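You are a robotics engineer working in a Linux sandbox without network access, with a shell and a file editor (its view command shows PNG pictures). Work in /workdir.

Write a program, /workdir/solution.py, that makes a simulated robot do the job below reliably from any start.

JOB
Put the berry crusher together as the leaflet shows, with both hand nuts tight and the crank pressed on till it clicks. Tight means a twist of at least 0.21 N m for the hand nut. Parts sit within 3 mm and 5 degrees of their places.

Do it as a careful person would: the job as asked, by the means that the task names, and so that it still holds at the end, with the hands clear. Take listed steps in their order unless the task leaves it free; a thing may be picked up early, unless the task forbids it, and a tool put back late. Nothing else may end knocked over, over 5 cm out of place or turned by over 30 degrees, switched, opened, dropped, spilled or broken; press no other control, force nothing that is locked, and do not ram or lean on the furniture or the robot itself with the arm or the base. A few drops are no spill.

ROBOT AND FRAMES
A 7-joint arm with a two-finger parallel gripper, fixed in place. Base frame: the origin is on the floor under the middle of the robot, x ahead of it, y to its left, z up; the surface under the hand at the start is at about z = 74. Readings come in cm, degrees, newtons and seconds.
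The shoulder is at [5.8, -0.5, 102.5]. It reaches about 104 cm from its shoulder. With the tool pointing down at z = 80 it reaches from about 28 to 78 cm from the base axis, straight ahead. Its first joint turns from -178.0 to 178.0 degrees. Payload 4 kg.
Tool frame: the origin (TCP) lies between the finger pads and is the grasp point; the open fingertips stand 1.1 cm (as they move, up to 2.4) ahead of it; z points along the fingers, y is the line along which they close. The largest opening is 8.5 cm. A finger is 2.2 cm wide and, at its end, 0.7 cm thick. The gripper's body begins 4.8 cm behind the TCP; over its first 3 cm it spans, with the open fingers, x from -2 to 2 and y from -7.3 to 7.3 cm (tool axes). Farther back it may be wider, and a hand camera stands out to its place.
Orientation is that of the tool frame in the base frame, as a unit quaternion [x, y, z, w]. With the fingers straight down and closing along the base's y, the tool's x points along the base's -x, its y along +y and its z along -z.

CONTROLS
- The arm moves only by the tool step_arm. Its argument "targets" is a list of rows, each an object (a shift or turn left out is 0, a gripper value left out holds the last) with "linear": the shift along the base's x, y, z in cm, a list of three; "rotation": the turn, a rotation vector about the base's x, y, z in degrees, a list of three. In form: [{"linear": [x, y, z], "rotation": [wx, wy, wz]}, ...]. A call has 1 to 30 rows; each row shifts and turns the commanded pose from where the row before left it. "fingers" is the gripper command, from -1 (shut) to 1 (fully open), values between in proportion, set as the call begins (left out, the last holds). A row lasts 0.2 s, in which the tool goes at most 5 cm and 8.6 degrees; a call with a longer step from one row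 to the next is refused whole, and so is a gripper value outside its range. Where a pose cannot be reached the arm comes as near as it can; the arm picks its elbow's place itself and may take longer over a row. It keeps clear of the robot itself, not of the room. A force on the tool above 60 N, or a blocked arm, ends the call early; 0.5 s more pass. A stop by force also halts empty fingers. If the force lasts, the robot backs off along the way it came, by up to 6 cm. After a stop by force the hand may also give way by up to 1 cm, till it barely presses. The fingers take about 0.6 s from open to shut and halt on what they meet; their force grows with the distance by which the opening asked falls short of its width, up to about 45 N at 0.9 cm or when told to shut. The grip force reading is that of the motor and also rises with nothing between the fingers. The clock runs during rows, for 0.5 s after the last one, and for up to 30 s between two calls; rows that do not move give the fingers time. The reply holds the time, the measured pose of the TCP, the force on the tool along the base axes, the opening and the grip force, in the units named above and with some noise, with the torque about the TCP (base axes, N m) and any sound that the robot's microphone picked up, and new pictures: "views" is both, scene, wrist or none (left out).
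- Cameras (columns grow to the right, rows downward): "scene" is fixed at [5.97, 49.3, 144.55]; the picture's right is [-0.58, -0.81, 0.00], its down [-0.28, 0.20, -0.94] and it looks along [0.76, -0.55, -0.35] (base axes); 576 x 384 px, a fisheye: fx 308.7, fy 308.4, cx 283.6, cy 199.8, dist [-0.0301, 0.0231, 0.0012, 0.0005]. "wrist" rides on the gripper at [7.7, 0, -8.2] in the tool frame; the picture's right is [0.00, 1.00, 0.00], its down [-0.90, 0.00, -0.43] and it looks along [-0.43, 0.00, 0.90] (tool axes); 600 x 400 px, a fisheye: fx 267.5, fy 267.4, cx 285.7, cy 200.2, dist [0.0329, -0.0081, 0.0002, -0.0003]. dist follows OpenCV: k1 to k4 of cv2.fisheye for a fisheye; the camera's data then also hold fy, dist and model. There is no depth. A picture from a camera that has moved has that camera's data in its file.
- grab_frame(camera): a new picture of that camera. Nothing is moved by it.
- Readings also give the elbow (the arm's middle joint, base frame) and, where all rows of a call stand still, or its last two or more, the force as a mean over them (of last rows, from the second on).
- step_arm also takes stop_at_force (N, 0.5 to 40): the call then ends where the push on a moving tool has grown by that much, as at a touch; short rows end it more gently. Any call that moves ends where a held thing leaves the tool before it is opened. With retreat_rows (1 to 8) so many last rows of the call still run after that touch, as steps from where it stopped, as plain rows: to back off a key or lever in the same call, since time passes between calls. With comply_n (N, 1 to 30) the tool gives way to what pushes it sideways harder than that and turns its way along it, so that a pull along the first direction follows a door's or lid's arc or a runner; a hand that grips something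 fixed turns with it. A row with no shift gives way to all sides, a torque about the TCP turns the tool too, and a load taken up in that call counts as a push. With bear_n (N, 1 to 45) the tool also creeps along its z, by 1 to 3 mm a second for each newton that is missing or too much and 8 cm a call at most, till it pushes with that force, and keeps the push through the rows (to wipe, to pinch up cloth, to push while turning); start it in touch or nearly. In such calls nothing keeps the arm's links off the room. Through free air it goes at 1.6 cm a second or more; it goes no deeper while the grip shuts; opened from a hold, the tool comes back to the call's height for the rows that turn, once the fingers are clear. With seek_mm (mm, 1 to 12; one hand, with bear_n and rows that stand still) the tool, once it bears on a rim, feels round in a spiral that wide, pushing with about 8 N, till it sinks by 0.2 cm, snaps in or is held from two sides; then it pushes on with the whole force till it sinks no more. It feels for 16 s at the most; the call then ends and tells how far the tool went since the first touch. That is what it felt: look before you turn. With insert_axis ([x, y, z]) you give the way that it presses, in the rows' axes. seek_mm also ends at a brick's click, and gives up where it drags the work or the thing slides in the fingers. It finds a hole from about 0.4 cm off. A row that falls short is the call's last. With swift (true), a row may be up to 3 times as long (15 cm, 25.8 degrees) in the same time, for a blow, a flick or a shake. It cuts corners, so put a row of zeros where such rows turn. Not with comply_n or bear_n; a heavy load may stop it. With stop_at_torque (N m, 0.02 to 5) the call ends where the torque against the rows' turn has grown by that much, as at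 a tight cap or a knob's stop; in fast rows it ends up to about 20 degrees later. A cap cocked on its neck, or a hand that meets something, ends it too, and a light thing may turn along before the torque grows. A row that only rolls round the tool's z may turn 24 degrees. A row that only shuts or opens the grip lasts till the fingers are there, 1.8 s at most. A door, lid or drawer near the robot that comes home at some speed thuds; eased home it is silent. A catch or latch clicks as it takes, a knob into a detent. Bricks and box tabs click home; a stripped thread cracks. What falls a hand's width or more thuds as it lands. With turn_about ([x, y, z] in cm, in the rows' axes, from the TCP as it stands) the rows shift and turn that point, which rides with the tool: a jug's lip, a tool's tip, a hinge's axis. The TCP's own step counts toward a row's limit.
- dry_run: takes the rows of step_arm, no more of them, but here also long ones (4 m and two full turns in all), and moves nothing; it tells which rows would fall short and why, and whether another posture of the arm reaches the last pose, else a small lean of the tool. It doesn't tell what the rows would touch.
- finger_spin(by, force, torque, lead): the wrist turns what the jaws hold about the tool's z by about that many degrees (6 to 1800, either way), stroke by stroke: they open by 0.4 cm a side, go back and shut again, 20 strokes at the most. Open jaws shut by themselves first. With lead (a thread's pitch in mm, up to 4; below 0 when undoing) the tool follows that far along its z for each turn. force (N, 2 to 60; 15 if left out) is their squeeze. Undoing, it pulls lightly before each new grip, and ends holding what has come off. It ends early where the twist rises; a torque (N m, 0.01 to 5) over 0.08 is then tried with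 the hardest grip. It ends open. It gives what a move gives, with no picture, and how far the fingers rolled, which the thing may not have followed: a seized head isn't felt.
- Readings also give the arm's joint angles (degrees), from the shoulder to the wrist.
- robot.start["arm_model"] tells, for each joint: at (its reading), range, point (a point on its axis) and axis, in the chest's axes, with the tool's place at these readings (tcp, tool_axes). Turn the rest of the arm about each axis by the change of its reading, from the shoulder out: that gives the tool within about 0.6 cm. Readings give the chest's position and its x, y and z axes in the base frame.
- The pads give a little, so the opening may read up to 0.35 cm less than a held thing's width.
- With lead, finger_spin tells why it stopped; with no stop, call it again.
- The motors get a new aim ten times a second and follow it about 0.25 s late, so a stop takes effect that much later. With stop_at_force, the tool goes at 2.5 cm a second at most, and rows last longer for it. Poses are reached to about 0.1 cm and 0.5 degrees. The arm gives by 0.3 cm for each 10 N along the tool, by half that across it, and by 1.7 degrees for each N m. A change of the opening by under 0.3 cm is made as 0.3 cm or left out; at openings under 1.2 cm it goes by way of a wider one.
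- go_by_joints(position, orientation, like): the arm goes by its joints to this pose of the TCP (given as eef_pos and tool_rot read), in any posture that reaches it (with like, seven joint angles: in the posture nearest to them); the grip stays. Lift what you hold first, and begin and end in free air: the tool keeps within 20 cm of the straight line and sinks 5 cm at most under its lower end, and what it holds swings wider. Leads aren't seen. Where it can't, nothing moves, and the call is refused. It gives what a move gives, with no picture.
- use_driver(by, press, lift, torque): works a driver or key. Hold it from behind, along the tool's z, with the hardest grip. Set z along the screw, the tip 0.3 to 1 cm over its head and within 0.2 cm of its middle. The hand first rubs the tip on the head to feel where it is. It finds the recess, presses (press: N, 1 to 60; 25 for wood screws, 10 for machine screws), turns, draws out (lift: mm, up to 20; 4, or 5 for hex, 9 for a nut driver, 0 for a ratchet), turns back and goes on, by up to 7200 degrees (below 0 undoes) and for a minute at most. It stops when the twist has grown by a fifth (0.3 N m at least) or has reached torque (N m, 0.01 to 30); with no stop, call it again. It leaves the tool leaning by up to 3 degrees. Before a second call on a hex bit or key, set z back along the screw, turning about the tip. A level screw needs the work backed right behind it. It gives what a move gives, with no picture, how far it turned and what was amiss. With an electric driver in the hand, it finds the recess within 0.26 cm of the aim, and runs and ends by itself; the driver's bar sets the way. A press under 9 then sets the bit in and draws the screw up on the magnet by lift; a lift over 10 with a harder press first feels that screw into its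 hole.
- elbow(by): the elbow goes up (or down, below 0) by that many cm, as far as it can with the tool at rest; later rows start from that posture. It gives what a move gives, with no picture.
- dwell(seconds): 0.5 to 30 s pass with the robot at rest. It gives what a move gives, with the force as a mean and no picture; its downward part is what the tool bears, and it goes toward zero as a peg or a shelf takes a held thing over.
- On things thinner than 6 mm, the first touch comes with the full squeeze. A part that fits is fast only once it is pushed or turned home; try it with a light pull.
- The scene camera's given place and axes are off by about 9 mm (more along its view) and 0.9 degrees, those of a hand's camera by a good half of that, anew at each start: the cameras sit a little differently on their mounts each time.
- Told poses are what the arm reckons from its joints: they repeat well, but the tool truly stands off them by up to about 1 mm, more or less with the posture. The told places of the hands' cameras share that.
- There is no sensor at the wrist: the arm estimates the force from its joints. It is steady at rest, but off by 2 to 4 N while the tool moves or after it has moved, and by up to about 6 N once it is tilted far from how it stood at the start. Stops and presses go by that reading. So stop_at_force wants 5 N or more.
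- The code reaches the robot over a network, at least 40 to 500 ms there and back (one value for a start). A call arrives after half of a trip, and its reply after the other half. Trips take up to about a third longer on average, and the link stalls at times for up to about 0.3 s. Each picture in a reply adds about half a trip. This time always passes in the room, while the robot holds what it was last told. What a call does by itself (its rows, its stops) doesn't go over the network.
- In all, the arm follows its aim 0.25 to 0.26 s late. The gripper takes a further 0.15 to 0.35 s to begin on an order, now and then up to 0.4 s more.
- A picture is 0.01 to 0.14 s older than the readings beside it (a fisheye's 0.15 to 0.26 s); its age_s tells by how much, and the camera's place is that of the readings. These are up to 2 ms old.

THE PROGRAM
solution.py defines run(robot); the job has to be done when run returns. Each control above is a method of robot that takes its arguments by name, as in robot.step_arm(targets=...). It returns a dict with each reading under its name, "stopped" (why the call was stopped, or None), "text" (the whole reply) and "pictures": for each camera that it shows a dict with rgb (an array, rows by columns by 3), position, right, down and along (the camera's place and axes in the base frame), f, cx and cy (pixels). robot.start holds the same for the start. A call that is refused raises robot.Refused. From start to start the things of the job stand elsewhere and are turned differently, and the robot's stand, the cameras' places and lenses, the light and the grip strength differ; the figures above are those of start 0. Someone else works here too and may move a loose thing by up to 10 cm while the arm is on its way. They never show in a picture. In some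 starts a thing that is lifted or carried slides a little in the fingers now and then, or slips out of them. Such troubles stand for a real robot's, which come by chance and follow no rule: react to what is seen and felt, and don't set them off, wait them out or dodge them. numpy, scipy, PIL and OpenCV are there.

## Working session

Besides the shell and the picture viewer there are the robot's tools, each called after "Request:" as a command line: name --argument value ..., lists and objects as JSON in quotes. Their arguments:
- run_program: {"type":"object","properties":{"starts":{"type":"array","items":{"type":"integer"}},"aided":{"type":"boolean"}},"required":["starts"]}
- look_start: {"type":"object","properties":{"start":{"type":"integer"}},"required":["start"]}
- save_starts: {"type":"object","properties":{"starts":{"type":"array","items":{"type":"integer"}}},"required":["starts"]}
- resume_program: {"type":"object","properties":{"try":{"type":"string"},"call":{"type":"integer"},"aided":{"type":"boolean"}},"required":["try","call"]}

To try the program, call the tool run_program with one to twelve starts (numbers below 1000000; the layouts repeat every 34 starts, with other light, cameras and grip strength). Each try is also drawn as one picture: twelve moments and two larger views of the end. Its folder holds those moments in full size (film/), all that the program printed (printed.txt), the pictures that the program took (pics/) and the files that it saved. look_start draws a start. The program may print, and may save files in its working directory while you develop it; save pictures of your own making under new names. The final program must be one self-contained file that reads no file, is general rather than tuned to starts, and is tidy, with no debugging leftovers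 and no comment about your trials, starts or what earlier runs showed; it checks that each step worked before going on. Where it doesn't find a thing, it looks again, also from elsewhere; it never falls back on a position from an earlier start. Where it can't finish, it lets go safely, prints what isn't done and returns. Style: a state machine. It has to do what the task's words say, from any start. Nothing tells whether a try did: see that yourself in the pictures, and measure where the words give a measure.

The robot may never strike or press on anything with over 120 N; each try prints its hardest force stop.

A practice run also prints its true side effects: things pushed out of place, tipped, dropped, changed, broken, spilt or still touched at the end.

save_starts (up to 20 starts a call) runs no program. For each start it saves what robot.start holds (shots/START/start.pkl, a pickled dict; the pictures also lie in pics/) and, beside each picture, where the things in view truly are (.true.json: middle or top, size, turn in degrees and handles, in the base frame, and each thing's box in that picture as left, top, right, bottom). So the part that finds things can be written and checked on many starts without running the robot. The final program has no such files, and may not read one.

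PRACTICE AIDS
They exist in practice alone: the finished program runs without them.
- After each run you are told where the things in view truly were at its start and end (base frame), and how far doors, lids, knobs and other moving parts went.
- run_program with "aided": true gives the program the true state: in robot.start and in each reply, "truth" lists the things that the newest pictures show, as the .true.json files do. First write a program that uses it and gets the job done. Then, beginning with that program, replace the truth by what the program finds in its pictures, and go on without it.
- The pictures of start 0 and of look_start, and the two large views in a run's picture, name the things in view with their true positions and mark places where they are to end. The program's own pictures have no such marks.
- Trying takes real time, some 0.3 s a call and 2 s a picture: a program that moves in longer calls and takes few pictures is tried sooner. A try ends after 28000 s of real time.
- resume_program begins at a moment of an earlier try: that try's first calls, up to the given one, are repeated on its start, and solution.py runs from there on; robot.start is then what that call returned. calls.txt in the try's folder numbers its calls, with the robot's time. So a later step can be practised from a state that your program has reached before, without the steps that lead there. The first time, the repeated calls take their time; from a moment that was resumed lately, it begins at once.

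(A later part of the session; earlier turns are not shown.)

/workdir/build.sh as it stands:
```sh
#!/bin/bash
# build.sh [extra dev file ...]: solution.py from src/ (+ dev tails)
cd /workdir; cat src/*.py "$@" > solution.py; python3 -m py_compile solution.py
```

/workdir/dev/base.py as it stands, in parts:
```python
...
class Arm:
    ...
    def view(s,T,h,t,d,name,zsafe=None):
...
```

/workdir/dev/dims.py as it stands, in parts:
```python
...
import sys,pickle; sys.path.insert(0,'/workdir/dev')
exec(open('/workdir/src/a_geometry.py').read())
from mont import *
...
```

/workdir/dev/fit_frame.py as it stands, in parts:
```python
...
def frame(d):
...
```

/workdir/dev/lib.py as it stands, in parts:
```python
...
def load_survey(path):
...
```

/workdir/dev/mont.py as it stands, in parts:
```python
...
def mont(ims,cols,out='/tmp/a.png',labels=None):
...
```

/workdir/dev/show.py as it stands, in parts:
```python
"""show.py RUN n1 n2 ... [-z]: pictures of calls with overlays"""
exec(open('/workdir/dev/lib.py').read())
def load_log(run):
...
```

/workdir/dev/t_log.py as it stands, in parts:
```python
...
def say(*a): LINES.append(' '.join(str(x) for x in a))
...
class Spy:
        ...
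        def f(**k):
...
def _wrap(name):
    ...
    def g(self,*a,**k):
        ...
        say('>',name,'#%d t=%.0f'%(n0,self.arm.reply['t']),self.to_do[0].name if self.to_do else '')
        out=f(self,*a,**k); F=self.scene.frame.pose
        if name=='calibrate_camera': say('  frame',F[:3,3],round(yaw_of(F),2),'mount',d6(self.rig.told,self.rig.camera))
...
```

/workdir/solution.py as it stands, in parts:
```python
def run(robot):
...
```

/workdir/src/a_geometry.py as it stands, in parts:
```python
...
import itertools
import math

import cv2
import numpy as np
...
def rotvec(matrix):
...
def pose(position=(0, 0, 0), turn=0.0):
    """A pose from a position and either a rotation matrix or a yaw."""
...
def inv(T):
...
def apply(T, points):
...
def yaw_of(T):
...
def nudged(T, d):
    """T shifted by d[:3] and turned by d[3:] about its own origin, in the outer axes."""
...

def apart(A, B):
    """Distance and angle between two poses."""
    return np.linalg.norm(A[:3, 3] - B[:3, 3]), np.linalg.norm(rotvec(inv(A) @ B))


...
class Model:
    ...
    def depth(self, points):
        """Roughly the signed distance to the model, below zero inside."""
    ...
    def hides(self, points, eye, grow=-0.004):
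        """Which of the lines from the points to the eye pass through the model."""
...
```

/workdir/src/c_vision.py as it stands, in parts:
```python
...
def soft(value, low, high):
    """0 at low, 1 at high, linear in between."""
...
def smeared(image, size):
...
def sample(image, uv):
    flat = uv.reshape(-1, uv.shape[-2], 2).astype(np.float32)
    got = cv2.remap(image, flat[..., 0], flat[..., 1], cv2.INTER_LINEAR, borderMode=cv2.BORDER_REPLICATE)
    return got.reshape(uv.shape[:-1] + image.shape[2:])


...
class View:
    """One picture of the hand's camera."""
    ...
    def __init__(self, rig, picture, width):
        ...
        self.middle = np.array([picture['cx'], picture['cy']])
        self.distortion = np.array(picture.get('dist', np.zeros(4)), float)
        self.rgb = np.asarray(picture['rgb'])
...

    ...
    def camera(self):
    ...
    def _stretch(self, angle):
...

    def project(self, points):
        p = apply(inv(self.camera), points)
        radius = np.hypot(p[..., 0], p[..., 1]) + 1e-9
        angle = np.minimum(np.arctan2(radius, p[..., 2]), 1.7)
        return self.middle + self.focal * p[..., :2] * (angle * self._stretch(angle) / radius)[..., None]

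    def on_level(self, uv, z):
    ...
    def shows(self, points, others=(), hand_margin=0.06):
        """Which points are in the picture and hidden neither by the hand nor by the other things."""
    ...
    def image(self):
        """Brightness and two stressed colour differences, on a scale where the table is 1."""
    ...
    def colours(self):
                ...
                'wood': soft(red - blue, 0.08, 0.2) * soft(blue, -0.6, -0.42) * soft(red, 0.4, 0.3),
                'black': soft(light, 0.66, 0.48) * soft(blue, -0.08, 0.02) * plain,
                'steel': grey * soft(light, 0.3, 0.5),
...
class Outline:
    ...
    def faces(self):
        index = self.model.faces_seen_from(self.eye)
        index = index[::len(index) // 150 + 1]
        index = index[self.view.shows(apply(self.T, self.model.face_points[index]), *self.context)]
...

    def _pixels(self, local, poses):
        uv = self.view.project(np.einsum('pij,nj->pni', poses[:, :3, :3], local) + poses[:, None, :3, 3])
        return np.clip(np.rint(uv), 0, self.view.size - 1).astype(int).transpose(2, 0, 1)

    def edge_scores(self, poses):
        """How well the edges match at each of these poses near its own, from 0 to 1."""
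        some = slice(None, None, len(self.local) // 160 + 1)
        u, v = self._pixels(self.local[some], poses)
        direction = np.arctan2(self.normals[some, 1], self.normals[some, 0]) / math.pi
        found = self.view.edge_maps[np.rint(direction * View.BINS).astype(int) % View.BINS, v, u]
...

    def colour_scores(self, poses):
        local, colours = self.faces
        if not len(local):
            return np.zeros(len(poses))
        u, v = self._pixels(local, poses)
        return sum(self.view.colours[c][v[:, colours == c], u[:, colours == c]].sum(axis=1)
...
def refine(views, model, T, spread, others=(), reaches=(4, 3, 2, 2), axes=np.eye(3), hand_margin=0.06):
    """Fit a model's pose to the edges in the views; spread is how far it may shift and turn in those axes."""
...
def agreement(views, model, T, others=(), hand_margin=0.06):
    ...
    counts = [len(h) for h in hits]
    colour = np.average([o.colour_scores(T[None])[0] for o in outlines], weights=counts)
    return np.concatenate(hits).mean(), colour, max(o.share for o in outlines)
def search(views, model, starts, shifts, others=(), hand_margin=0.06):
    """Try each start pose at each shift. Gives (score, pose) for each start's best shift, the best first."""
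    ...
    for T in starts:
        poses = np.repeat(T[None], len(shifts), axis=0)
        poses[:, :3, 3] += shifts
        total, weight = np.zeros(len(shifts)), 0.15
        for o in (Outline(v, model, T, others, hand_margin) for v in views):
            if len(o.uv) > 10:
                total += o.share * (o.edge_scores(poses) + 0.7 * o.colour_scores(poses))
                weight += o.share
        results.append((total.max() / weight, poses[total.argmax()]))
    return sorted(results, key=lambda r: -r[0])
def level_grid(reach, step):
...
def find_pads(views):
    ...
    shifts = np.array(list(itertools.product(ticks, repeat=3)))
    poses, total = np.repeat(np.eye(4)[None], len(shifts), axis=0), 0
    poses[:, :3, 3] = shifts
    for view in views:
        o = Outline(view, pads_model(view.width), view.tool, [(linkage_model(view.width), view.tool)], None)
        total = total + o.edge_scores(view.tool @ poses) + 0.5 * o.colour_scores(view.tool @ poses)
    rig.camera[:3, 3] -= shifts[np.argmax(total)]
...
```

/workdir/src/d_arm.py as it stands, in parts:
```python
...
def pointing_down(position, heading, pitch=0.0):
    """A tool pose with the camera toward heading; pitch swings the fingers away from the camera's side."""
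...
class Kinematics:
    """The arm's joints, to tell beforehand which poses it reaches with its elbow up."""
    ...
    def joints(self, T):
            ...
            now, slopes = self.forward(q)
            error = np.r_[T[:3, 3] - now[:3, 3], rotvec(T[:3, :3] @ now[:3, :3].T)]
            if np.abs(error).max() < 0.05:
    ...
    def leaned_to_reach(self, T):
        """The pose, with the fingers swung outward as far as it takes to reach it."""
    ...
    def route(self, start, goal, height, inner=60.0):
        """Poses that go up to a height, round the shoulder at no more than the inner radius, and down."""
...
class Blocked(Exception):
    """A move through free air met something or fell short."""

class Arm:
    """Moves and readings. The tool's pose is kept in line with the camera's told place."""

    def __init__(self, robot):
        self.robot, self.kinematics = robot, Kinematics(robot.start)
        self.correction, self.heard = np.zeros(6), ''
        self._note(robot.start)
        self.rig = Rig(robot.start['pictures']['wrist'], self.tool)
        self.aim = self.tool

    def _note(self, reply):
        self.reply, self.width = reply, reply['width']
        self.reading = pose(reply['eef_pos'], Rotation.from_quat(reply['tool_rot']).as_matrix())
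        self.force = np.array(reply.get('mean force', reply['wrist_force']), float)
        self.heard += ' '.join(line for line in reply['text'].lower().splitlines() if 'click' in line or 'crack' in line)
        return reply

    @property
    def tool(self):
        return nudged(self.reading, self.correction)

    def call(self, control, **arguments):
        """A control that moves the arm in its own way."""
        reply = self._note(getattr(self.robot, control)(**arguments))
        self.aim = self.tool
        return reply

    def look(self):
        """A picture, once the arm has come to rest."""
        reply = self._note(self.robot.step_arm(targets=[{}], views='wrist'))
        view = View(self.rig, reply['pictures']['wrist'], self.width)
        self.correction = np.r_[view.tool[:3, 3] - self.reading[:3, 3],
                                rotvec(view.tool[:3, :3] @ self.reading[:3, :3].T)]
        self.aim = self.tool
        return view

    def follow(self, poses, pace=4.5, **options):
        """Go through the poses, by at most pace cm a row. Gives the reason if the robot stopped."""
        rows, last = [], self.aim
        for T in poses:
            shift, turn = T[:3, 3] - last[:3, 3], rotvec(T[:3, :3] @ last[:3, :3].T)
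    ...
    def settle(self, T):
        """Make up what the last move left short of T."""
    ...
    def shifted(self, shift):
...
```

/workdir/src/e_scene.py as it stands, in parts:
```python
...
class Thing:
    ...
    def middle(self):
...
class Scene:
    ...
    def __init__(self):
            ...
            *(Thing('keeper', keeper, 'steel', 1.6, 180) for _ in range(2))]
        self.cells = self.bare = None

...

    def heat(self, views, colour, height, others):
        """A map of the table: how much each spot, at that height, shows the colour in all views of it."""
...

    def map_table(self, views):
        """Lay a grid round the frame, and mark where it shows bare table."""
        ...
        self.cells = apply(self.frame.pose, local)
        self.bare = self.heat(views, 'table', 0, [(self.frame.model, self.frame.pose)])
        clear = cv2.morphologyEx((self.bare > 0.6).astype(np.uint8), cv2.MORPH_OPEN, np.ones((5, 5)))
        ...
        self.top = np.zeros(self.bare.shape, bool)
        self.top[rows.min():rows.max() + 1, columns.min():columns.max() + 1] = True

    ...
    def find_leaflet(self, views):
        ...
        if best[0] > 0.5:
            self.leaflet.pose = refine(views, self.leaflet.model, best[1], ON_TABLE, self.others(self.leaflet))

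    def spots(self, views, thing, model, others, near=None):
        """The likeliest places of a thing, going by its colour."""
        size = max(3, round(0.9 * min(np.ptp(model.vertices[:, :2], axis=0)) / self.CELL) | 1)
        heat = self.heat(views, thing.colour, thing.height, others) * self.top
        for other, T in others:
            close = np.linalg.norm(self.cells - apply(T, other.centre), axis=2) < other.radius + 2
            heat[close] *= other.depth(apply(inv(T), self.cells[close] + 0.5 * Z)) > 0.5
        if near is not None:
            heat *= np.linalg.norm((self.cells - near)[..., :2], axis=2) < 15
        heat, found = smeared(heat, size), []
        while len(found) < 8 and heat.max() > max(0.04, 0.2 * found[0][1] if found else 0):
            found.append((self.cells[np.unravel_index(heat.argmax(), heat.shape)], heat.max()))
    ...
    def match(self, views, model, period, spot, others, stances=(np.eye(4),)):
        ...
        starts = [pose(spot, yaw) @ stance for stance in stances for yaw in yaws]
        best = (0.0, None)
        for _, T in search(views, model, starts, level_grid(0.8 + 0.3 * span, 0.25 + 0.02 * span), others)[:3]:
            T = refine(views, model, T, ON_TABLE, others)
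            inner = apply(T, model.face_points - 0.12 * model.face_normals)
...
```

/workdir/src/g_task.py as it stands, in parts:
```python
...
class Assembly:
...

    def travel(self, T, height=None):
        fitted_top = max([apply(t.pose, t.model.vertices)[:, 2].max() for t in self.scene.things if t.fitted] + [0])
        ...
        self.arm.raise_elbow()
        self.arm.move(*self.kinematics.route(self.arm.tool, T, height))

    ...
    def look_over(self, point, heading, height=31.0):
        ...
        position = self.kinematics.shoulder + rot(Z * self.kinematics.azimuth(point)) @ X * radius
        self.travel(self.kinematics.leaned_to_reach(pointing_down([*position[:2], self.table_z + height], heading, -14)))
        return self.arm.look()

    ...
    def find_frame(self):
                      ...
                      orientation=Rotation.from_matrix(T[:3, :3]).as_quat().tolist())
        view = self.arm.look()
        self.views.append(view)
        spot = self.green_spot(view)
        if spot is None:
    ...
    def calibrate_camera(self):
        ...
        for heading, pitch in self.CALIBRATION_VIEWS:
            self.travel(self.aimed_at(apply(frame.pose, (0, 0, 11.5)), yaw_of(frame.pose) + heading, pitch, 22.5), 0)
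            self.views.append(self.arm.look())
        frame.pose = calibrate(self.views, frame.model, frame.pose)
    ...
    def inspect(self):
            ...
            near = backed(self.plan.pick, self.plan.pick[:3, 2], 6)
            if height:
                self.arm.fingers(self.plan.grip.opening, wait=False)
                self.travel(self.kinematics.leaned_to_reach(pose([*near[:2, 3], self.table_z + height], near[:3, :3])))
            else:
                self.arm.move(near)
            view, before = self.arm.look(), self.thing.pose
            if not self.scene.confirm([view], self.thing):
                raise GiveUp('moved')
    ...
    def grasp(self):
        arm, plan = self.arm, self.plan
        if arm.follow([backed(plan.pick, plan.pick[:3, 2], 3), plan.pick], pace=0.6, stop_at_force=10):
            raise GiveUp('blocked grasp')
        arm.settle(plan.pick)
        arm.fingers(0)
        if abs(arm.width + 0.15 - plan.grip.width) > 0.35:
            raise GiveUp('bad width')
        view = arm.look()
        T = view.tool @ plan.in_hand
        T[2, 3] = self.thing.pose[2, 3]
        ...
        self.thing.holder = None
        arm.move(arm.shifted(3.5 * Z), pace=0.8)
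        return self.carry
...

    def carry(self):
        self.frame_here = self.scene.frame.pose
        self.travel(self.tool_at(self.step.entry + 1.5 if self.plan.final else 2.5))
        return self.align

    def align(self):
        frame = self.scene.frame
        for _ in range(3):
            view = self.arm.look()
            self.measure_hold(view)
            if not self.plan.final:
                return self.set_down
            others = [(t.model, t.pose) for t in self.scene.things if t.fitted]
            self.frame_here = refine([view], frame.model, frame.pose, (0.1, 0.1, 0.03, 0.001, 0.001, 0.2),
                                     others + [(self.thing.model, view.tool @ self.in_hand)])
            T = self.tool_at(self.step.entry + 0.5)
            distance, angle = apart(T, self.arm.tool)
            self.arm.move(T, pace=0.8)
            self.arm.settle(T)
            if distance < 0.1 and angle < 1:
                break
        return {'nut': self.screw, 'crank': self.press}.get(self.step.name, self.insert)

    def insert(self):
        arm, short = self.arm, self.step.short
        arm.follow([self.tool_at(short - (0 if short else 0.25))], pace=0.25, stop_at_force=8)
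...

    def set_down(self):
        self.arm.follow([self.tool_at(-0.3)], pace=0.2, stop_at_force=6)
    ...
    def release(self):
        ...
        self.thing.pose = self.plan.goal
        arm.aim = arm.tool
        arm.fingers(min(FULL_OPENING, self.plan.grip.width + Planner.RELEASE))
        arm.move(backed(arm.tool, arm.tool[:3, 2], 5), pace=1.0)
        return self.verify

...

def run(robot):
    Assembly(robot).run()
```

```bash
cd /workdir
python3 - <<'E'
s=open('/workdir/src/d_arm.py').read()
a=s.index("class Arm:")
s=s[:a]+'''class Arm:
    """Moves and readings. The tool's pose is kept in line with the camera's told place."""

    def __init__(self, robot):
        self.robot, self.kinematics = robot, Kinematics(robot.start)
        self.correction, self.heard, self.view = np.zeros(6), '', None
        self._note(robot.start, with_picture=False)
        self.rig = Rig(robot.start['pictures']['wrist'], self.tool)
        self.commanded = self.reading

    def _note(self, reply, with_picture=True):
        self.reply, self.width = reply, reply['width']
        self.reading = pose(reply['eef_pos'], Rotation.from_quat(reply['tool_rot']).as_matrix())
        self.force = np.array(reply.get('mean force', reply['wrist_force']), float)
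        self.heard += ' '.join(line for line in reply['text'].lower().splitlines() if 'click' in line or 'crack' in line)
        if with_picture and 'wrist' in reply['pictures']:
            self.view = View(self.rig, reply['pictures']['wrist'], self.width)
            self.correction = between(self.reading, self.view.tool)
        return reply

    @property
    def tool(self):
        return nudged(self.reading, self.correction)

    @property
    def aim(self):
        return nudged(self.commanded, self.correction)

    def call(self, control, **arguments):
        """A control that moves the arm in its own way."""
        reply = self._note(getattr(self.robot, control)(**arguments))
        self.commanded = self.reading
        return reply

    def follow(self, poses, pace=4.5, opening=None, look=False, **options):
        """Go through the poses, by at most pace cm a row. Gives the reason if the robot stopped."""
        rows, last = [], self.aim
        for T in poses:
            change = between(last, T)
            count = max(1, math.ceil(max(np.linalg.norm(change[:3]) / pace, np.linalg.norm(change[3:]) / 8.4) - 1e-6))
            rows += [{'linear': (change[:3] / count).tolist(), 'rotation': (change[3:] / count).tolist()}] * count
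            last = T
        rows += [{}] * (2 * look if rows else 1)
        if opening is not None:
            options['fingers'] = float(np.clip(2 * opening / FULL_OPENING - 1, -1, 1))
        goal = nudged(last, -self.correction)
        for k in range(0, len(rows), 30):
            views = 'wrist' if look and k + 30 >= len(rows) else 'none'
            reply = self._note(self.robot.step_arm(targets=rows[k:k + 30], views=views, **options))
            why = reply['stopped'] or ('out of reach' if 'out of reach' in reply['text'] else None)
            if why:
                self.commanded = self.reading
                return why
        self.commanded = goal
        return None

    def move(self, *poses, **options):
        """A move through free air. Gives the picture, if one is asked for."""
        why = self.follow(poses, **options)
        miss = between(self.commanded, self.reading)
        self.commanded = nudged(self.commanded, miss * (0.3 if np.linalg.norm(miss[:3]) < 0.25 else 1))
        distance, angle = apart(self.tool, poses[-1])
        if distance > 1.0 or angle > 4:
            raise Blocked(why or 'the arm fell short')
        return self.look() if why and options.get('look') else self.view

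    def look(self, opening=None):
        self.follow([], opening=opening, look=True)
        return self.view

    def fingers(self, opening):
        self.follow([], opening=opening)

    def raise_elbow(self):
        if abs(self.reply['joint angles'][2]) > 25:
            self.call('elbow', by=15)


'''
open('/workdir/src/d_arm.py','w').write(s)
s=open('/workdir/src/a_geometry.py').read()
s=s.replace('''def apart(A, B):
    """Distance and angle between two poses."""
    return np.linalg.norm(A[:3, 3] - B[:3, 3]), np.linalg.norm(rotvec(inv(A) @ B))
''','''def between(A, B):
    """The nudge that takes A to B."""
    return np.r_[B[:3, 3] - A[:3, 3], rotvec(B[:3, :3] @ A[:3, :3].T)]


def apart(A, B):
    """Distance and angle between two poses."""
    return np.linalg.norm(between(A, B).reshape(2, 3), axis=1)
''')
open('/workdir/src/a_geometry.py','w').write(s)
s=open('/workdir/src/d_arm.py').read()
s=s.replace("error = np.r_[T[:3, 3] - now[:3, 3], rotvec(T[:3, :3] @ now[:3, :3].T)]","error = between(now, T)")
open('/workdir/src/d_arm.py','w').write(s)
E
cd dev; cat > /tmp/t1.py <<'E'
exec(open('/workdir/dev/lib.py').read())
import cProfile,pstats
d,rig,views=load_survey('/workdir/runs/009_start2'); rig.table_colour=views[1][1].table; views=[v for n,v in views[1:]]
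def go():
    sc=Scene(); sc.frame.pose=d['F']; 
    search(views[:1],sc.frame.model,[d['F']@pose(turn=y) for y in range(-60,61,3)],level_grid(4,.4))
    sc.map_table(views); sc.find_leaflet(views)
    for t in sc.missing(): sc.find(views,t)
cProfile.run('go()','/tmp/p'); pstats.Stats('/tmp/p').sort_stats('cumtime').print_stats(28)
E
python3 /tmp/t1.py | cut -c1-150 | tail -34; python3 -c "
import numpy; numpy.show_config()" | grep -i -A2 '"blas"' | head -5; env | grep -i thread
```

```text
   Ordered by: cumulative time
   List reduced from 320 to 28 due to restriction <28>

   ncalls  tottime  percall  cumtime  percall filename:lineno(function)
        1    0.000    0.000   33.866   33.866 {built-in method builtins.exec}
        1    0.000    0.000   33.866   33.866 <string>:1(<module>)
        1    0.000    0.000   33.865   33.865 /tmp/t1.py:4(go)
       12    0.001    0.000   30.362    2.530 /workdir/src/e_scene.py:144(find)
       18    0.005    0.000   20.290    1.127 /workdir/src/e_scene.py:126(match)
       19    0.046    0.002   19.448    1.024 /workdir/src/c_vision.py:251(search)
    25832    6.386    0.000   13.050    0.001 /workdir/src/a_geometry.py:164(hides)
     4425    0.904    0.000   12.930    0.003 /workdir/src/c_vision.py:71(shows)
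     3181    0.545    0.000   12.739    0.004 /workdir/src/c_vision.py:167(_pixels)
       13    0.247    0.019   10.337    0.795 /workdir/src/e_scene.py:65(heat)
       12    0.101    0.008    9.917    0.826 /workdir/src/e_scene.py:111(spots)
     1661    0.076    0.000    9.132    0.005 /workdir/src/c_vision.py:179(colour_scores)
     3181    7.885    0.002    7.885    0.002 {built-in method numpy._core._multiarray_umath.c_einsum}
     1520    0.543    0.000    7.444    0.005 /workdir/src/c_vision.py:171(edge_scores)
    14537    2.902    0.000    4.510    0.000 /workdir/src/c_vision.py:54(project)
     2361    0.102    0.000    4.240    0.002 /workdir/src/c_vision.py:146(__init__)
    33159    3.734    0.000    3.734    0.000 {method 'reduceat' of 'numpy.ufunc' objects}
     2054    0.007    0.000    2.988    0.001 /workdir/src/c_vision.py:258(<genexpr>)
   190008    2.913    0.000    2.913    0.000 {method 'reduce' of 'numpy.ufunc' objects}
     1661    0.037    0.000    2.564    0.002 /workdir/src/c_vision.py:160(faces)
    70360    1.794    0.000    1.813    0.000 /workdir/src/a_geometry.py:45(apply)
       55    0.011    0.000    1.605    0.029 /workdir/src/c_vision.py:222(refine)
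     2361    0.117    0.000    1.535    0.001 /workdir/src/a_geometry.py:179(edges_seen_from)
     1661    0.062    0.000    1.500    0.001 /workdir/src/a_geometry.py:189(faces_seen_from)


    "blas": {
      "name": "scipy-openblas",
      "found": true,
numpy/__config__.py:155: UserWarning: Install `pyyaml` for better output
  warnings.warn("Install `pyyaml` for better output", stacklevel=1)
```

```bash
cd /workdir; python3 - <<'E'
s=open('/workdir/src/c_vision.py').read()
s=s.replace('''    def _pixels(self, local, poses):
        uv = self.view.project(np.einsum('pij,nj->pni', poses[:, :3, :3], local) + poses[:, None, :3, 3])
        return np.clip(np.rint(uv), 0, self.view.size - 1).astype(int).transpose(2, 0, 1)

    def edge_scores(self, poses):
        """How well the edges match at each of these poses near its own, from 0 to 1."""
        some = slice(None, None, len(self.local) // 160 + 1)
        u, v = self._pixels(self.local[some], poses)
''','''    def _pixels(self, local, shifts):
        back = inv(self.view.camera)
        points, shifts = apply(back @ self.T, local).astype(np.float32), (shifts @ back[:3, :3].T).astype(np.float32)
        u, v = self.view.pixels(*(points.T[:, None] + shifts.T[:, :, None]))
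        return (np.clip(w + 0.5, 0, size - 1).astype(np.int32) for w, size in zip((u, v), self.view.size.tolist()))

    def edge_scores(self, shifts):
        """How well the edges match at each of these small shifts, from 0 to 1."""
        some = slice(None, None, len(self.local) // 160 + 1)
        u, v = self._pixels(self.local[some], shifts)
''').replace('''    def colour_scores(self, poses):
        local, colours = self.faces
        if not len(local):
            return np.zeros(len(poses))
        u, v = self._pixels(local, poses)''','''    def colour_scores(self, shifts):
        local, colours = self.faces
        if not len(local):
            return np.zeros(len(shifts))
        u, v = self._pixels(local, shifts)''').replace("len(index) // 150 + 1","len(index) // 100 + 1")
s=s.replace('''    def project(self, points):
        p = apply(inv(self.camera), points)
        radius = np.hypot(p[..., 0], p[..., 1]) + 1e-9
        angle = np.minimum(np.arctan2(radius, p[..., 2]), 1.7)
        return self.middle + self.focal * p[..., :2] * (angle * self._stretch(angle) / radius)[..., None]
''','''    def pixels(self, x, y, z):
        """Column and row of points given in the camera's axes."""
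        radius = np.sqrt(x * x + y * y) + 1e-9
        angle = np.minimum(np.arctan2(radius, z), 1.7)
        scale = angle * self._stretch(angle) / radius
        return [c + f * w * scale for c, f, w in zip(self.middle.tolist(), self.focal.tolist(), (x, y))]

    def project(self, points):
        return np.stack(self.pixels(*np.moveaxis(apply(inv(self.camera), points), -1, 0)), axis=-1)
''').replace("self.distortion = np.array(picture.get('dist', np.zeros(4)), float)","self.distortion = [float(k) for k in picture.get('dist', np.zeros(4))]")
s=s.replace("o.colour_scores(T[None])[0]","o.colour_scores(np.zeros((1, 3)))[0]")
s=s.replace('''        poses = np.repeat(T[None], len(shifts), axis=0)
        poses[:, :3, 3] += shifts
        total,''','''        total,''').replace("(o.edge_scores(poses) + 0.7 * o.colour_scores(poses))","(o.edge_scores(shifts) + 0.7 * o.colour_scores(shifts))").replace("poses[total.argmax()]))","pose(T[:3, 3] + shifts[total.argmax()], T[:3, :3])))")
s=s.replace('''    poses, total = np.repeat(np.eye(4)[None], len(shifts), axis=0), 0
    poses[:, :3, 3] = shifts
''','''    total = 0
''').replace("        total = total + o.edge_scores(view.tool @ poses) + 0.5 * o.colour_scores(view.tool @ poses)","        turned = shifts @ view.tool[:3, :3].T\n        total = total + o.edge_scores(turned) + 0.5 * o.colour_scores(turned)")
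open('/workdir/src/c_vision.py','w').write(s)
s=open('/workdir/src/e_scene.py').read()
a=s.index("    def heat("); b=s.index("    def map_table")
s=s[:a]+'''    def heat(self, views, colour, height):
        """A map of the table: how much each spot, at that height, shows the colour in all views of it."""
        points = self.cells.reshape(-1, 3)
        total, weight = np.zeros(len(points)), np.full(len(points), 0.05)
        for view in views:
            nearness = (30 / np.linalg.norm(points - view.camera[:3, 3], axis=1)) ** 3
            if view not in self.cells_in_view:
                index = np.flatnonzero(nearness > 0.12)
                self.cells_in_view[view] = index[view.shows(points[index] + Z, [(self.frame.model, self.frame.pose)])]
            index = self.cells_in_view[view]
            if len(index):
                total[index] += nearness[index] * sample(view.colours[colour], view.project(points[index] + height * Z))
                weight[index] += nearness[index]
        return (total / weight).reshape(self.cells.shape[:2]).astype(np.float32)

'''+s[b:]
s=s.replace("self.cells = self.bare = None","self.cells = self.bare = self.top = None\n        self.cells_in_view = weakref.WeakKeyDictionary()").replace("self.heat(views, 'table', 0, [(self.frame.model, self.frame.pose)])","self.heat(views, 'table', 0)").replace("thing.height, others) * self.top","thing.height) * self.top")
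s=s.replace('''        best = (0.0, None)
        for _, T in search(views, model, starts, level_grid(0.8 + 0.3 * span, 0.25 + 0.02 * span), others)[:3]:
''','''        rough = search(views[:1], model, starts, level_grid(0.8 + 0.3 * span, 0.25 + 0.02 * span), others)
        best = (0.0, None)
        for _, T in search(views, model, [T for _, T in rough[:8]], level_grid(0.6, 0.2), others)[:2]:
''')
open('/workdir/src/e_scene.py','w').write(s)
s=open('/workdir/src/a_geometry.py').read()
s=s.replace("import math\n","import math\nimport weakref\n")
open('/workdir/src/a_geometry.py','w').write(s)
s=open('/workdir/src/c_vision.py').read()
s=s.replace('''    flat = uv.reshape(-1, uv.shape[-2], 2).astype(np.float32)
    got = cv2.remap(image, flat[..., 0], flat[..., 1], cv2.INTER_LINEAR, borderMode=cv2.BORDER_REPLICATE)
    return got.reshape(uv.shape[:-1] + image.shape[2:])
''','''    count = uv[..., 0].size
    flat = np.resize(uv.astype(np.float32), (count // 1000 + 1, min(count, 1000), 2))
    got = cv2.remap(image, flat, None, cv2.INTER_LINEAR, borderMode=cv2.BORDER_REPLICATE)
    return got.reshape(-1, *image.shape[2:])[:count].reshape(uv.shape[:-1] + image.shape[2:])
''')
open('/workdir/src/c_vision.py','w').write(s)
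E
cd dev; python3 /tmp/t1.py | cut -c1-150 | grep workdir | head -12;  python3 detect.py ../runs/009_start{0,2,6,11} | awk '{print $1,$2,$3,$4,$5,$6,$7}' | paste - - - - - - - - - - - - - | sed 's/True q//g'
```

```text
       12    0.001    0.000    7.076    0.590 /workdir/src/e_scene.py:148(find)
       33    0.006    0.000    6.178    0.187 /workdir/src/e_scene.py:129(match)
       67    0.020    0.000    4.774    0.071 /workdir/src/c_vision.py:258(search)
    20763    1.794    0.000    3.566    0.000 /workdir/src/a_geometry.py:165(hides)
     2544    0.075    0.000    3.158    0.001 /workdir/src/c_vision.py:151(__init__)
     4376    0.200    0.000    2.984    0.001 /workdir/src/c_vision.py:76(shows)
     2686    0.003    0.000    2.053    0.001 /workdir/src/c_vision.py:263(<genexpr>)
     1390    0.027    0.000    1.936    0.001 /workdir/src/c_vision.py:186(colour_scores)
     1390    0.017    0.000    1.501    0.001 /workdir/src/c_vision.py:165(faces)
       67    0.009    0.000    1.452    0.022 /workdir/src/c_vision.py:229(refine)
       13    0.152    0.012    1.116    0.086 /workdir/src/e_scene.py:66(heat)
     2544    0.076    0.000    1.005    0.000 /workdir/src/a_geometry.py:180(edges_seen_from)
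0 leaflet (array([88.5, 6.5, 87.2]), -98) 1.6	hopper  0.92 t 0.4 err	cradle  0.78 t 1.2 err	crank rest  0.92 t 1.1	board stand  0.88 t 0.2	bearing  0.83 t 0.2 err	bearing  0.83 t 0.3 err	bearing  0.81 t 0.3 err	bearing  0.76 t 0.2 err	nut  0.91 t 0.1 err	nut False q 0.50 t 0.6 	keeper  0.65 t 0.6 err	keeper False q 0.50 t 0.4 
2 leaflet (array([92.4, -9.4, 87.2]), -94) 1.5	hopper  0.86 t 0.4 err	cradle  0.75 t 1.2 err	crank rest  0.88 t 1.2	board stand  0.89 t 0.2	bearing  0.77 t 0.2 err	bearing  0.73 t 0.3 err	bearing  0.76 t 0.2 err	bearing  0.68 t 0.9 err	nut  0.87 t 0.1 err	nut  0.86 t 0.2 err	keeper False q 0.50 t 0.6 	keeper False q 0.50 t 0.6 
6 leaflet (array([55.7, 61.2, 87.2]), -61) 1.7	hopper  0.88 t 0.4 err	cradle  0.77 t 1.2 err	crank rest  0.82 t 1.2	board stand  0.88 t 0.2	bearing  0.80 t 0.5 err	bearing  0.80 t 0.3 err	bearing  0.83 t 0.2 err	bearing  0.75 t 0.2 err	nut  0.87 t 0.2 err	nut False q 0.50 t 0.5 	keeper  0.69 t 0.7 err	keeper  0.66 t 0.7 err
11 leaflet (array([93.7, -2. , 87.2]), -89)	hopper  0.91 t 0.4 err	cradle  0.77 t 1.3 err	crank rest  0.92 t 0.6	board stand  0.93 t 0.8	bearing  0.83 t 0.3 err	bearing  0.82 t 0.3 err	bearing  0.76 t 0.3 err	bearing  0.74 t 0.3 err	nut  0.89 t 0.1 err	nut  0.85 t 0.2 err	keeper  0.67 t 0.7 err	keeper False q 0.50 t 0.6 
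```

```bash
cd /workdir; python3 - <<'E'
s=open('/workdir/src/e_scene.py').read()
a=s.index("    def heat("); b=s.index("    def map_table")
s=s[:a]+'''    def open_cells(self, view, others):
        """The cells of the table's grid that a view shows."""
        points = self.cells.reshape(-1, 3) + Z
        known = self.sights.setdefault(view, {})
        if not known:
            index = np.flatnonzero(np.linalg.norm(points - view.camera[:3, 3], axis=1) < 60)
            known['all'] = index[view.shows(points[index])]
        index, hidden = known['all'], np.zeros(len(known['all']), bool)
        for model, T in others:
            if T.tobytes() not in known:
                known[T.tobytes()] = model.hides(apply(inv(T), points[index]), apply(inv(T), view.camera[:3, 3]), 0.3)
            hidden |= known[T.tobytes()]
        return index[~hidden]

    def heat(self, views, colour, height, others):
        """A map of the table: how much each spot, at that height, shows the colour in all views of it."""
        points = self.cells.reshape(-1, 3) + height * Z
        total, weight = np.zeros(len(points)), np.full(len(points), 0.05)
        for view in views:
            index = self.open_cells(view, others)
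            if len(index):
                nearness = (30 / np.linalg.norm(points[index] - view.camera[:3, 3], axis=1)) ** 3
                total[index] += nearness * sample(view.colours[colour], view.project(points[index]))
                weight[index] += nearness
        return (total / weight).reshape(self.cells.shape[:2]).astype(np.float32)

'''+s[b:]
s=s.replace("self.cells_in_view = weakref","self.sights = weakref").replace("self.heat(views, 'table', 0)","self.heat(views, 'table', 0, [(self.frame.model, self.frame.pose)])").replace("thing.height) * self.top","thing.height, others) * self.top")
s=s.replace('''        for other, T in others:
            close = np.linalg.norm(self.cells - apply(T, other.centre), axis=2) < other.radius + 2
            heat[close] *= other.depth(apply(inv(T), self.cells[close] + 0.5 * Z)) > 0.5
''','')
open('/workdir/src/e_scene.py','w').write(s)
E
cd dev; cat > /tmp/t2.py <<'E'
exec(open('/workdir/dev/lib.py').read())
ims=[]
for s in (0,2,6,11):
    path=f'/workdir/runs/009_start{s}'
    d,rig,views=load_survey(path); rig.table_colour=views[1][1].table; views=[v for n,v in views[1:]]
    sc=Scene(); sc.frame.pose=d['F']; sc.map_table(views); sc.find_leaflet(views); t0=time.time()
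    for t in sc.missing():
        if t.name in('nut','keeper') and t is sc.named(t.name)[0]: ims.append((255*sc.heat(views,t.colour,t.height,sc.others(t))*sc.top+30*sc.top).clip(0,255).astype(np.uint8)[::-1,::-1])
        sc.find(views,t)
    print(s,[(t.name[:4],round(float(t.quality),2)) for t in sc.things[2:] if t.holder is None],round(time.time()-t0,1))
mont([cv2.resize(np.dstack([m]*3),None,fx=1.6,fy=1.6) for m in ims],4)
E
python3 /tmp/t2.py
```

```text
0 [('hopp', 0.92), ('crad', 0.78), ('cran', 0.92), ('boar', 0.88), ('bear', 0.83), ('bear', 0.83), ('bear', 0.81), ('bear', 0.76), ('nut', 0.91), ('nut', 0.5), ('keep', 0.78), ('keep', 0.82)] 5.6
2 [('hopp', 0.86), ('crad', 0.75), ('cran', 0.88), ('boar', 0.89), ('bear', 0.77), ('bear', 0.76), ('bear', 0.73), ('bear', 0.68), ('nut', 0.87), ('nut', 0.86), ('keep', 0.73), ('keep', 0.76)] 6.2
6 [('hopp', 0.88), ('crad', 0.77), ('cran', 0.82), ('boar', 0.91), ('bear', 0.8), ('bear', 0.8), ('bear', 0.83), ('bear', 0.75), ('nut', 0.87), ('nut', 0.5), ('keep', 0.83), ('keep', 0.88)] 6.4
11 [('hopp', 0.91), ('crad', 0.77), ('cran', 0.92), ('boar', 0.93), ('bear', 0.83), ('bear', 0.82), ('bear', 0.76), ('bear', 0.74), ('nut', 0.89), ('nut', 0.85), ('keep', 0.8), ('keep', 0.71)] 6.3
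```

View /tmp/a.png

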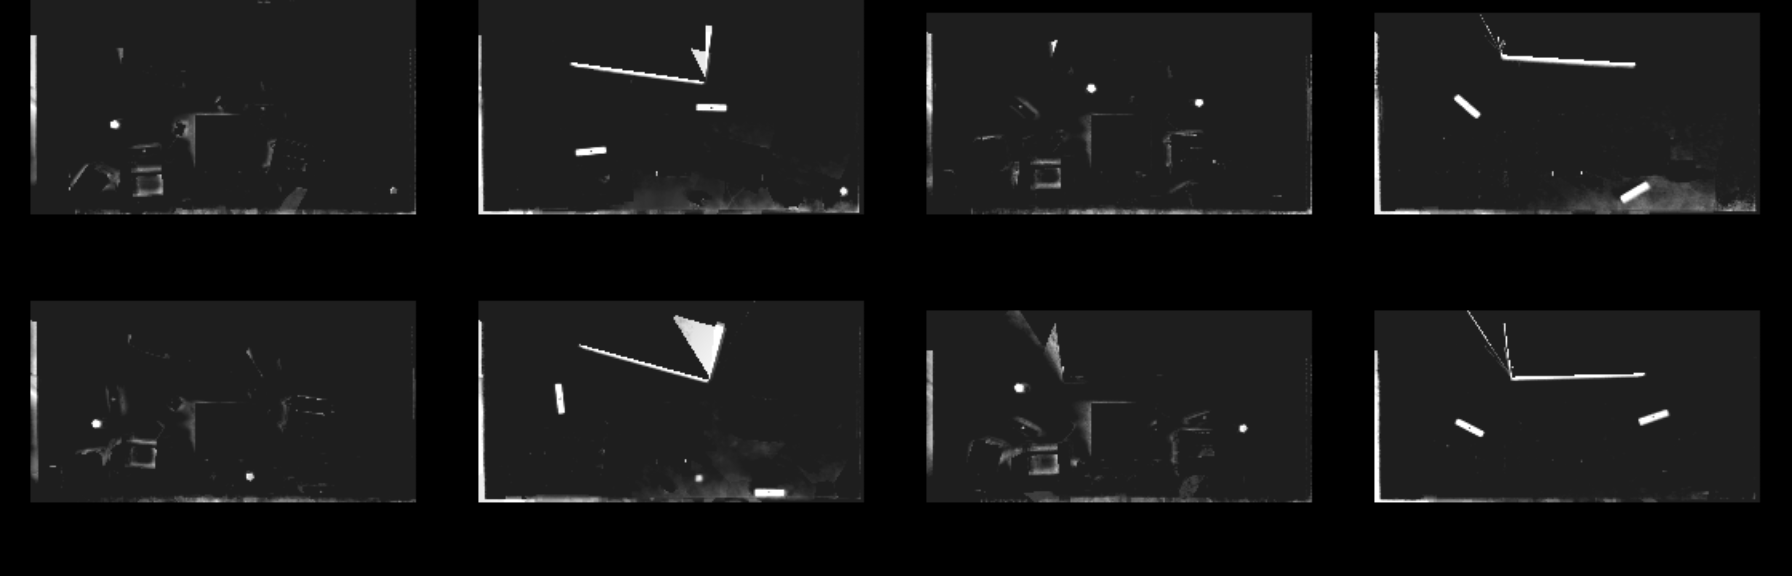

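```bash
cd /workdir; python3 - <<'E'
s=open('/workdir/src/e_scene.py').read()
s=s.replace('''        if near is not None:
            heat *= np.linalg.norm((self.cells - near)[..., :2], axis=2) < 15
        heat, found = smeared(heat, size), []
''','''        if near is not None:
            heat *= np.linalg.norm((self.cells - near)[..., :2], axis=2) < 15
        heat, found = smeared(heat, size) - smeared(heat, 3 * size), []
''').replace("self.top[rows.min():rows.max() + 1, columns.min():columns.max() + 1] = True","self.top[rows.min() + 3:rows.max() - 2, columns.min() + 6:columns.max() - 3] = True")
s=s.replace("self.others(self.leaflet))\n","self.others(self.leaflet))\n            local = apply(inv(self.leaflet.pose), self.cells)\n            self.top &= (local[..., 0] < -1.5) | (np.abs(local[..., 1]) > 23)\n")
s=s.replace("max(0.04, 0.2 * found[0][1] if found else 0)","max(0.03, 0.15 * found[0][1] if found else 0)")
open('/workdir/src/e_scene.py','w').write(s)
s=open('/workdir/src/c_vision.py').read()
s=s.replace("""'black': soft(light, 0.66, 0.48) * soft(blue, -0.08, 0.02) * plain,""","""'black': plain * np.maximum(soft(light, 0.6, 0.42) * soft(blue, -0.08, 0.02),
                                            soft(light, 0.95, 0.65) * soft(blue, 0.05, 0.1)),""")
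open('/workdir/src/c_vision.py','w').write(s)

s=open('/workdir/src/g_task.py').read()
s=s.replace("def travel(self, T, height=None):","def travel(self, T, height=None, **options):\n        \"\"\"Go to a pose over the top of everything, and take a picture there.\"\"\"")
s=s.replace("        self.arm.move(*self.kinematics.route(self.arm.tool, T, height))","        return self.arm.move(*self.kinematics.route(self.arm.aim, T, height), look=True, **options)")
s=s.replace('''        self.travel(self.kinematics.leaned_to_reach(pointing_down([*position[:2], self.table_z + height], heading, -14)))
        return self.arm.look()''','''        T = pointing_down([*position[:2], self.table_z + height], heading, -14)
        return self.travel(self.kinematics.leaned_to_reach(T))''')
s=s.replace('''            self.travel(self.aimed_at(apply(frame.pose, (0, 0, 11.5)), yaw_of(frame.pose) + heading, pitch, 22.5), 0)
            self.views.append(self.arm.look())''','''            T = self.aimed_at(apply(frame.pose, (0, 0, 11.5)), yaw_of(frame.pose) + heading, pitch, 22.5)
            self.views.append(self.travel(T, height=0))''')
s=s.replace('''            if height:
                self.arm.fingers(self.plan.grip.opening, wait=False)
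                self.travel(self.kinematics.leaned_to_reach(pose([*near[:2, 3], self.table_z + height], near[:3, :3])))
            else:
                self.arm.move(near)
            view, before = self.arm.look(), self.thing.pose
''','''            if height:
                above = self.kinematics.leaned_to_reach(pose([*near[:2, 3], self.table_z + height], near[:3, :3]))
                view = self.travel(above, opening=self.plan.grip.opening)
            else:
                view = self.arm.move(near, look=True)
            before = self.thing.pose
''')
s=s.replace('''pace=0.6, stop_at_force=10):
            raise GiveUp('blocked grasp')
        arm.settle(plan.pick)
        arm.fingers(0)
''','''pace=0.5, stop_at_force=10):
            raise GiveUp('blocked grasp')
        view = arm.look(opening=0)
''').replace("        view = arm.look()\n        T = view.tool @ plan.in_hand","        T = view.tool @ plan.in_hand").replace("arm.move(arm.shifted(3.5 * Z), pace=0.8)","arm.move(backed(arm.aim, -Z, 3.5), pace=1.0)")
a=s.index("    def carry(self)"); b=s.index("    def set_down")
s=s[:a]+'''    def carry(self):
        self.frame_here = self.scene.frame.pose
        self.travel(self.tool_at(self.step.entry + 1.5 if self.plan.final else 2.5))
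        return self.align

    def align(self):
        frame, view = self.scene.frame, self.arm.view
        self.measure_hold(view)
        if not self.plan.final:
            return self.set_down
        others = [(t.model, t.pose) for t in self.scene.things if t.fitted]
        self.frame_here = refine([view], frame.model, frame.pose, (0.1, 0.1, 0.03, 0.001, 0.001, 0.2),
                                 others + [(self.thing.model, view.tool @ self.in_hand)])
        self.arm.move(self.tool_at(self.step.entry + 0.5), pace=0.5)
        return {'nut': self.screw, 'crank': self.press}.get(self.step.name, self.insert)

    def insert(self):
        arm, short = self.arm, self.step.short
        for pace in (0.3, 0.12):
            arm.follow([self.tool_at(short - (0 if short else 0.2))], pace=pace, stop_at_force=16)
            if self.left_to_go() < short + 0.2:
                return self.release
        raise GiveUp('jam')

'''+s[b:]
s=s.replace('''        arm.aim = arm.tool
        arm.fingers(min(FULL_OPENING, self.plan.grip.width + Planner.RELEASE))
        arm.move(backed(arm.tool, arm.tool[:3, 2], 5), pace=1.0)
''','''        arm.fingers(min(FULL_OPENING, self.plan.grip.width + Planner.RELEASE))
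        arm.move(backed(arm.tool, arm.tool[:3, 2], 5), pace=1.3, look=True)
''').replace('''        view = self.arm.look()
        if not self.plan.final:
            return self.choose''','''        view = self.arm.view
        if not self.plan.final:
            return self.choose''')
open('/workdir/src/g_task.py','w').write(s)

s=open('/workdir/dev/t_log.py').read()
s=s.replace("        out=f(self,*a,**k); F=","        SNAPS.append((n0,name,snapshot(self)))\n        out=f(self,*a,**k); F=")
a=s.index("def run(robot):")
s=s[:a]+'''SNAPS=[]
def snapshot(j):
    sc=j.scene; ix=lambda t: None if t is None else sc.things.index(t)
    plain={k:v for k,v in vars(j).items() if k not in('arm','scene','kinematics','rig','planner','views','to_do','plan','tries')}
    return dict(plain=plain,left=len(j.to_do),tries=dict(j.tries),plan=None if j.plan is None else (ix(j.plan.thing),tuple(j.plan.grip),*j.plan[2:]),
        things=[({k:v for k,v in vars(t).items() if k not in('holder','model')},ix(t.holder)) for t in sc.things],maps=(sc.cells,sc.bare,sc.top),
        rig=dict(vars(j.rig)),correction=j.arm.correction,commanded=j.arm.commanded,heard=j.arm.heard,pic=len(LOG)-1)
def restore(j,s,d):
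    sc=j.scene; vars(j).update(s['plain']); j.to_do=list(STEPS[len(STEPS)-s['left']:]); j.tries=collections.Counter(s['tries'])
    for t,(v,h) in zip(sc.things,s['things']): vars(t).update(v); t.holder=None if h is None else sc.things[h]
    if s['plan']: j.plan=Plan(sc.things[s['plan'][0]],Grip(*s['plan'][1]),*s['plan'][2:])
    sc.cells,sc.bare,sc.top=s['maps']; vars(j.rig).update(s['rig']); j.arm.correction=s['correction']; j.arm.commanded=s['commanded']; j.arm.heard=s['heard']
    LOG[:]=d['log'][:s['pic']+1]; j.arm.view=View(j.rig,LOG[-1]['pic'],LOG[-1]['width'])
    j.views=[View(j.rig,e['pic'],e['width']) for e in LOG if e['state'] in('find_frame','calibrate_camera','survey')]
def run(robot):
    import glob
    spy=Spy(robot); state=None; first=robot.start
    if robot.start['t']>0:
        run_,n,*want=open('/workdir/dev/resume.txt').read().split(); d=pickle.load(open(glob.glob(f'/workdir/runs/{run_}*/log.pkl')[0],'rb'))
        spy.start=first=d['start']; job=Assembly(spy); n0,state,snap=[x for x in d['snaps'] if x[0]==int(n) and (not want or x[1]==want[0])][0]
        restore(job,snap,d); job.arm._note(dict(robot.start,pictures={})); spy.n=n0; SNAPS[:]=[x for x in d['snaps'] if x[0]<n0]; CALLS[:]=d['calls'][:n0]
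        if len(want)>1: state=want[1]
        job.first_state=getattr(job,state)
    else: job=Assembly(spy)
    spy.job=job; job.state_name='start'
    try:
        if state: job.find_frame_,job.find_frame=job.find_frame,vars(job).pop('first_state')
        job.run()
    except Exception as e:
        say(traceback.format_exc()[-500:]); print('FAILED',repr(e)); SNAPS.append((spy.n,'end',snapshot(job)))
        try: job.arm.look()
        except Exception: pass
    print('left',len(job.to_do),'cpu %.0f'%time.process_time())
    open('log.txt','w').write('\\n'.join(LINES)+'\\n')
    for x in SNAPS:
        for k in('find_frame','find_frame_'): x[2]['plain'].pop(k,None)
    pickle.dump(dict(log=LOG,calls=CALLS,snaps=SNAPS,start=dict(first),camera=job.rig.camera,told=job.rig.told,F=job.scene.frame.pose,colour=job.rig.table_colour),open('log.pkl','wb'))
'''
open('/workdir/dev/t_log.py','w').write(s)
E
./build.sh dev/t_log.py; cd dev; python3 /tmp/t2.py
```

```text
0 [('hopp', 0.92), ('crad', 0.78), ('cran', 0.92), ('boar', 0.88), ('bear', 0.83), ('bear', 0.83), ('bear', 0.76), ('bear', 0.81), ('nut', 0.9), ('nut', 0.77), ('keep', 0.78), ('keep', 0.79)] 4.9
2 [('hopp', 0.86), ('crad', 0.75), ('cran', 0.88), ('boar', 0.89), ('bear', 0.77), ('bear', 0.76), ('bear', 0.73), ('bear', 0.68), ('nut', 0.86), ('nut', 0.84), ('keep', 0.76), ('keep', 0.73)] 5.8
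6 [('hopp', 0.88), ('crad', 0.77), ('cran', 0.82), ('boar', 0.91), ('bear', 0.8), ('bear', 0.8), ('bear', 0.83), ('bear', 0.75), ('nut', 0.85), ('nut', 0.8), ('keep', 0.88), ('keep', 0.83)] 4.5
11 [('hopp', 0.91), ('crad', 0.77), ('cran', 0.92), ('boar', 0.93), ('bear', 0.83), ('bear', 0.76), ('bear', 0.82), ('bear', 0.74), ('nut', 0.89), ('nut', 0.84), ('keep', 0.79), ('keep', 0.79)] 4.7
```

Request:
run_program --starts '[2,9]'

```text
start 2: the program ran to its end; ended at 151 s after 56 calls; force stops 0; side effects: cr bearing2 is still touched; picture: runs/014_start2/film.png
truly, at the start (base frame, cm): brass bearing middle [58.7, 20.7, 75.7], turned 97.0 degrees; brass bearing middle [60.7, 11.6, 75.7], turned -104.0 degrees; brass bearing middle [72.4, -14.4, 75.7], turned 155.0 degrees; brass bearing middle [47.0, -15.4, 75.7], turned 10.0 degrees; splash board middle [55.1, 34.8, 77.6], turned 7.0 degrees; splash board middle [55.6, 30.5, 77.6], turned 7.0 degrees; long drive roller middle [59.5, -31.5, 77.2], turned 4.0 degrees; black idle roller middle [51.9, -31.0, 77.2], turned 4.0 degrees; keeper bar middle [43.8, -29.0, 74.9], turned -150.0 degrees; keeper bar middle [70.5, 23.2, 74.9], turned 139.0 degrees; red hopper middle [47.8, 15.0, 77.6], turned 2.0 degrees; hand nut middle [71.6, -33.0, 75.3], turned 113.0 degrees; hand nut middle [76.2, 0.7, 75.3], turned 108.0 degrees; red crank middle [50.3, -46.2, 79.6], turned -86.0 degrees; roller cradle middle [55.7, -30.8, 75.8], turned -86.0 degrees; crank rest middle [50.2, -44.6, 77.9], turned -86.0 degrees
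truly, at the end (base frame, cm): brass bearing middle [61.4, -2.7, 83.5], turned 90.0 degrees; brass bearing middle [61.4, -13.3, 83.5], turned -90.0 degrees; brass bearing middle [57.0, -13.3, 86.8], turned 90.0 degrees; brass bearing middle [56.6, -2.7, 83.5], turned 90.0 degrees; splash board middle [55.1, 34.8, 77.6], turned 7.0 degrees; splash board middle [55.6, 30.5, 77.6], turned 7.0 degrees; long drive roller middle [59.5, -31.5, 77.2], turned 4.0 degrees; black idle roller middle [51.9, -31.0, 77.2], turned 4.0 degrees; keeper bar middle [43.8, -29.0, 74.9], turned -150.0 degrees; red hopper middle [47.8, 15.0, 77.6], turned 2.0 degrees; hand nut middle [71.6, -33.0, 75.3], turned 113.0 degrees; hand nut middle [76.2, 0.7, 75.3], turned 108.0 degrees; red crank middle [50.3, -46.2, 79.6], turned -86.0 degrees; roller cradle middle [55.7, -30.8, 75.8], turned -86.0 degrees; crank rest middle [50.2, -44.6, 77.9], turned -86.0 degrees; leaflet middle [94.3, -9.1, 87.3], turned -94.0 degrees
FAILED GiveUp('jam')
left 11 cpu 14

start 9: the program ran to its end; ended at 617 s after 142 calls; force stops 0; side effects: cr nut1 is still touched; picture: runs/014_start9/film.png
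truly, at the start (base frame, cm): brass bearing middle [45.5, 2.8, 75.7], turned -123.0 degrees; brass bearing middle [69.3, -9.4, 75.7], turned -86.0 degrees; brass bearing middle [43.8, -7.2, 75.7], turned 76.0 degrees; brass bearing middle [64.5, -29.9, 75.7], turned -69.0 degrees; splash board middle [47.0, 48.4, 77.6], turned 5.0 degrees; splash board middle [47.4, 44.0, 77.6], turned 5.0 degrees; long drive roller middle [56.9, -21.8, 77.2], turned 3.0 degrees; black idle roller middle [49.3, -21.2, 77.2], turned 3.0 degrees; keeper bar middle [65.9, -18.1, 74.9], turned 3.0 degrees; keeper bar middle [64.5, 32.7, 74.9], turned -123.0 degrees; red hopper middle [45.6, 23.7, 77.6], turned -1.0 degrees; hand nut middle [57.9, -41.0, 75.3], turned -166.0 degrees; hand nut middle [75.9, 28.6, 75.3], turned -120.0 degrees; red crank middle [44.4, -40.4, 79.6], turned -83.0 degrees
truly, at the end (base frame, cm): brass bearing middle [56.7, -3.3, 83.5], turned -90.0 degrees; brass bearing middle [61.4, -3.3, 83.5], turned -90.0 degrees; splash board middle [53.5, 2.1, 82.4], turned 90.0 degrees; splash board middle [64.5, 2.0, 82.4], turned 90.0 degrees; long drive roller middle [56.7, 0.9, 83.5], turned 0.0 degrees; black idle roller middle [61.4, 2.1, 83.5], turned 180.0 degrees; keeper bar middle [59.0, -3.3, 85.2], turned 90.0 degrees; keeper bar middle [59.0, 7.3, 85.2], turned -90.0 degrees; red hopper middle [45.6, 23.7, 77.6], turned -1.0 degrees; hand nut middle [58.9, 7.2, 87.5], turned -146.0 degrees; hand nut middle [75.9, 28.7, 75.4], turned -120.0 degrees; red crank middle [44.4, -40.4, 79.6], turned -83.0 degrees; leaflet middle [88.9, 1.1, 87.3], turned -109.0 degrees; board stand middle [47.2, 46.2, 75.2], turned -85.0 degrees
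FAILED GiveUp('bad width')
left 3 cpu 18
```

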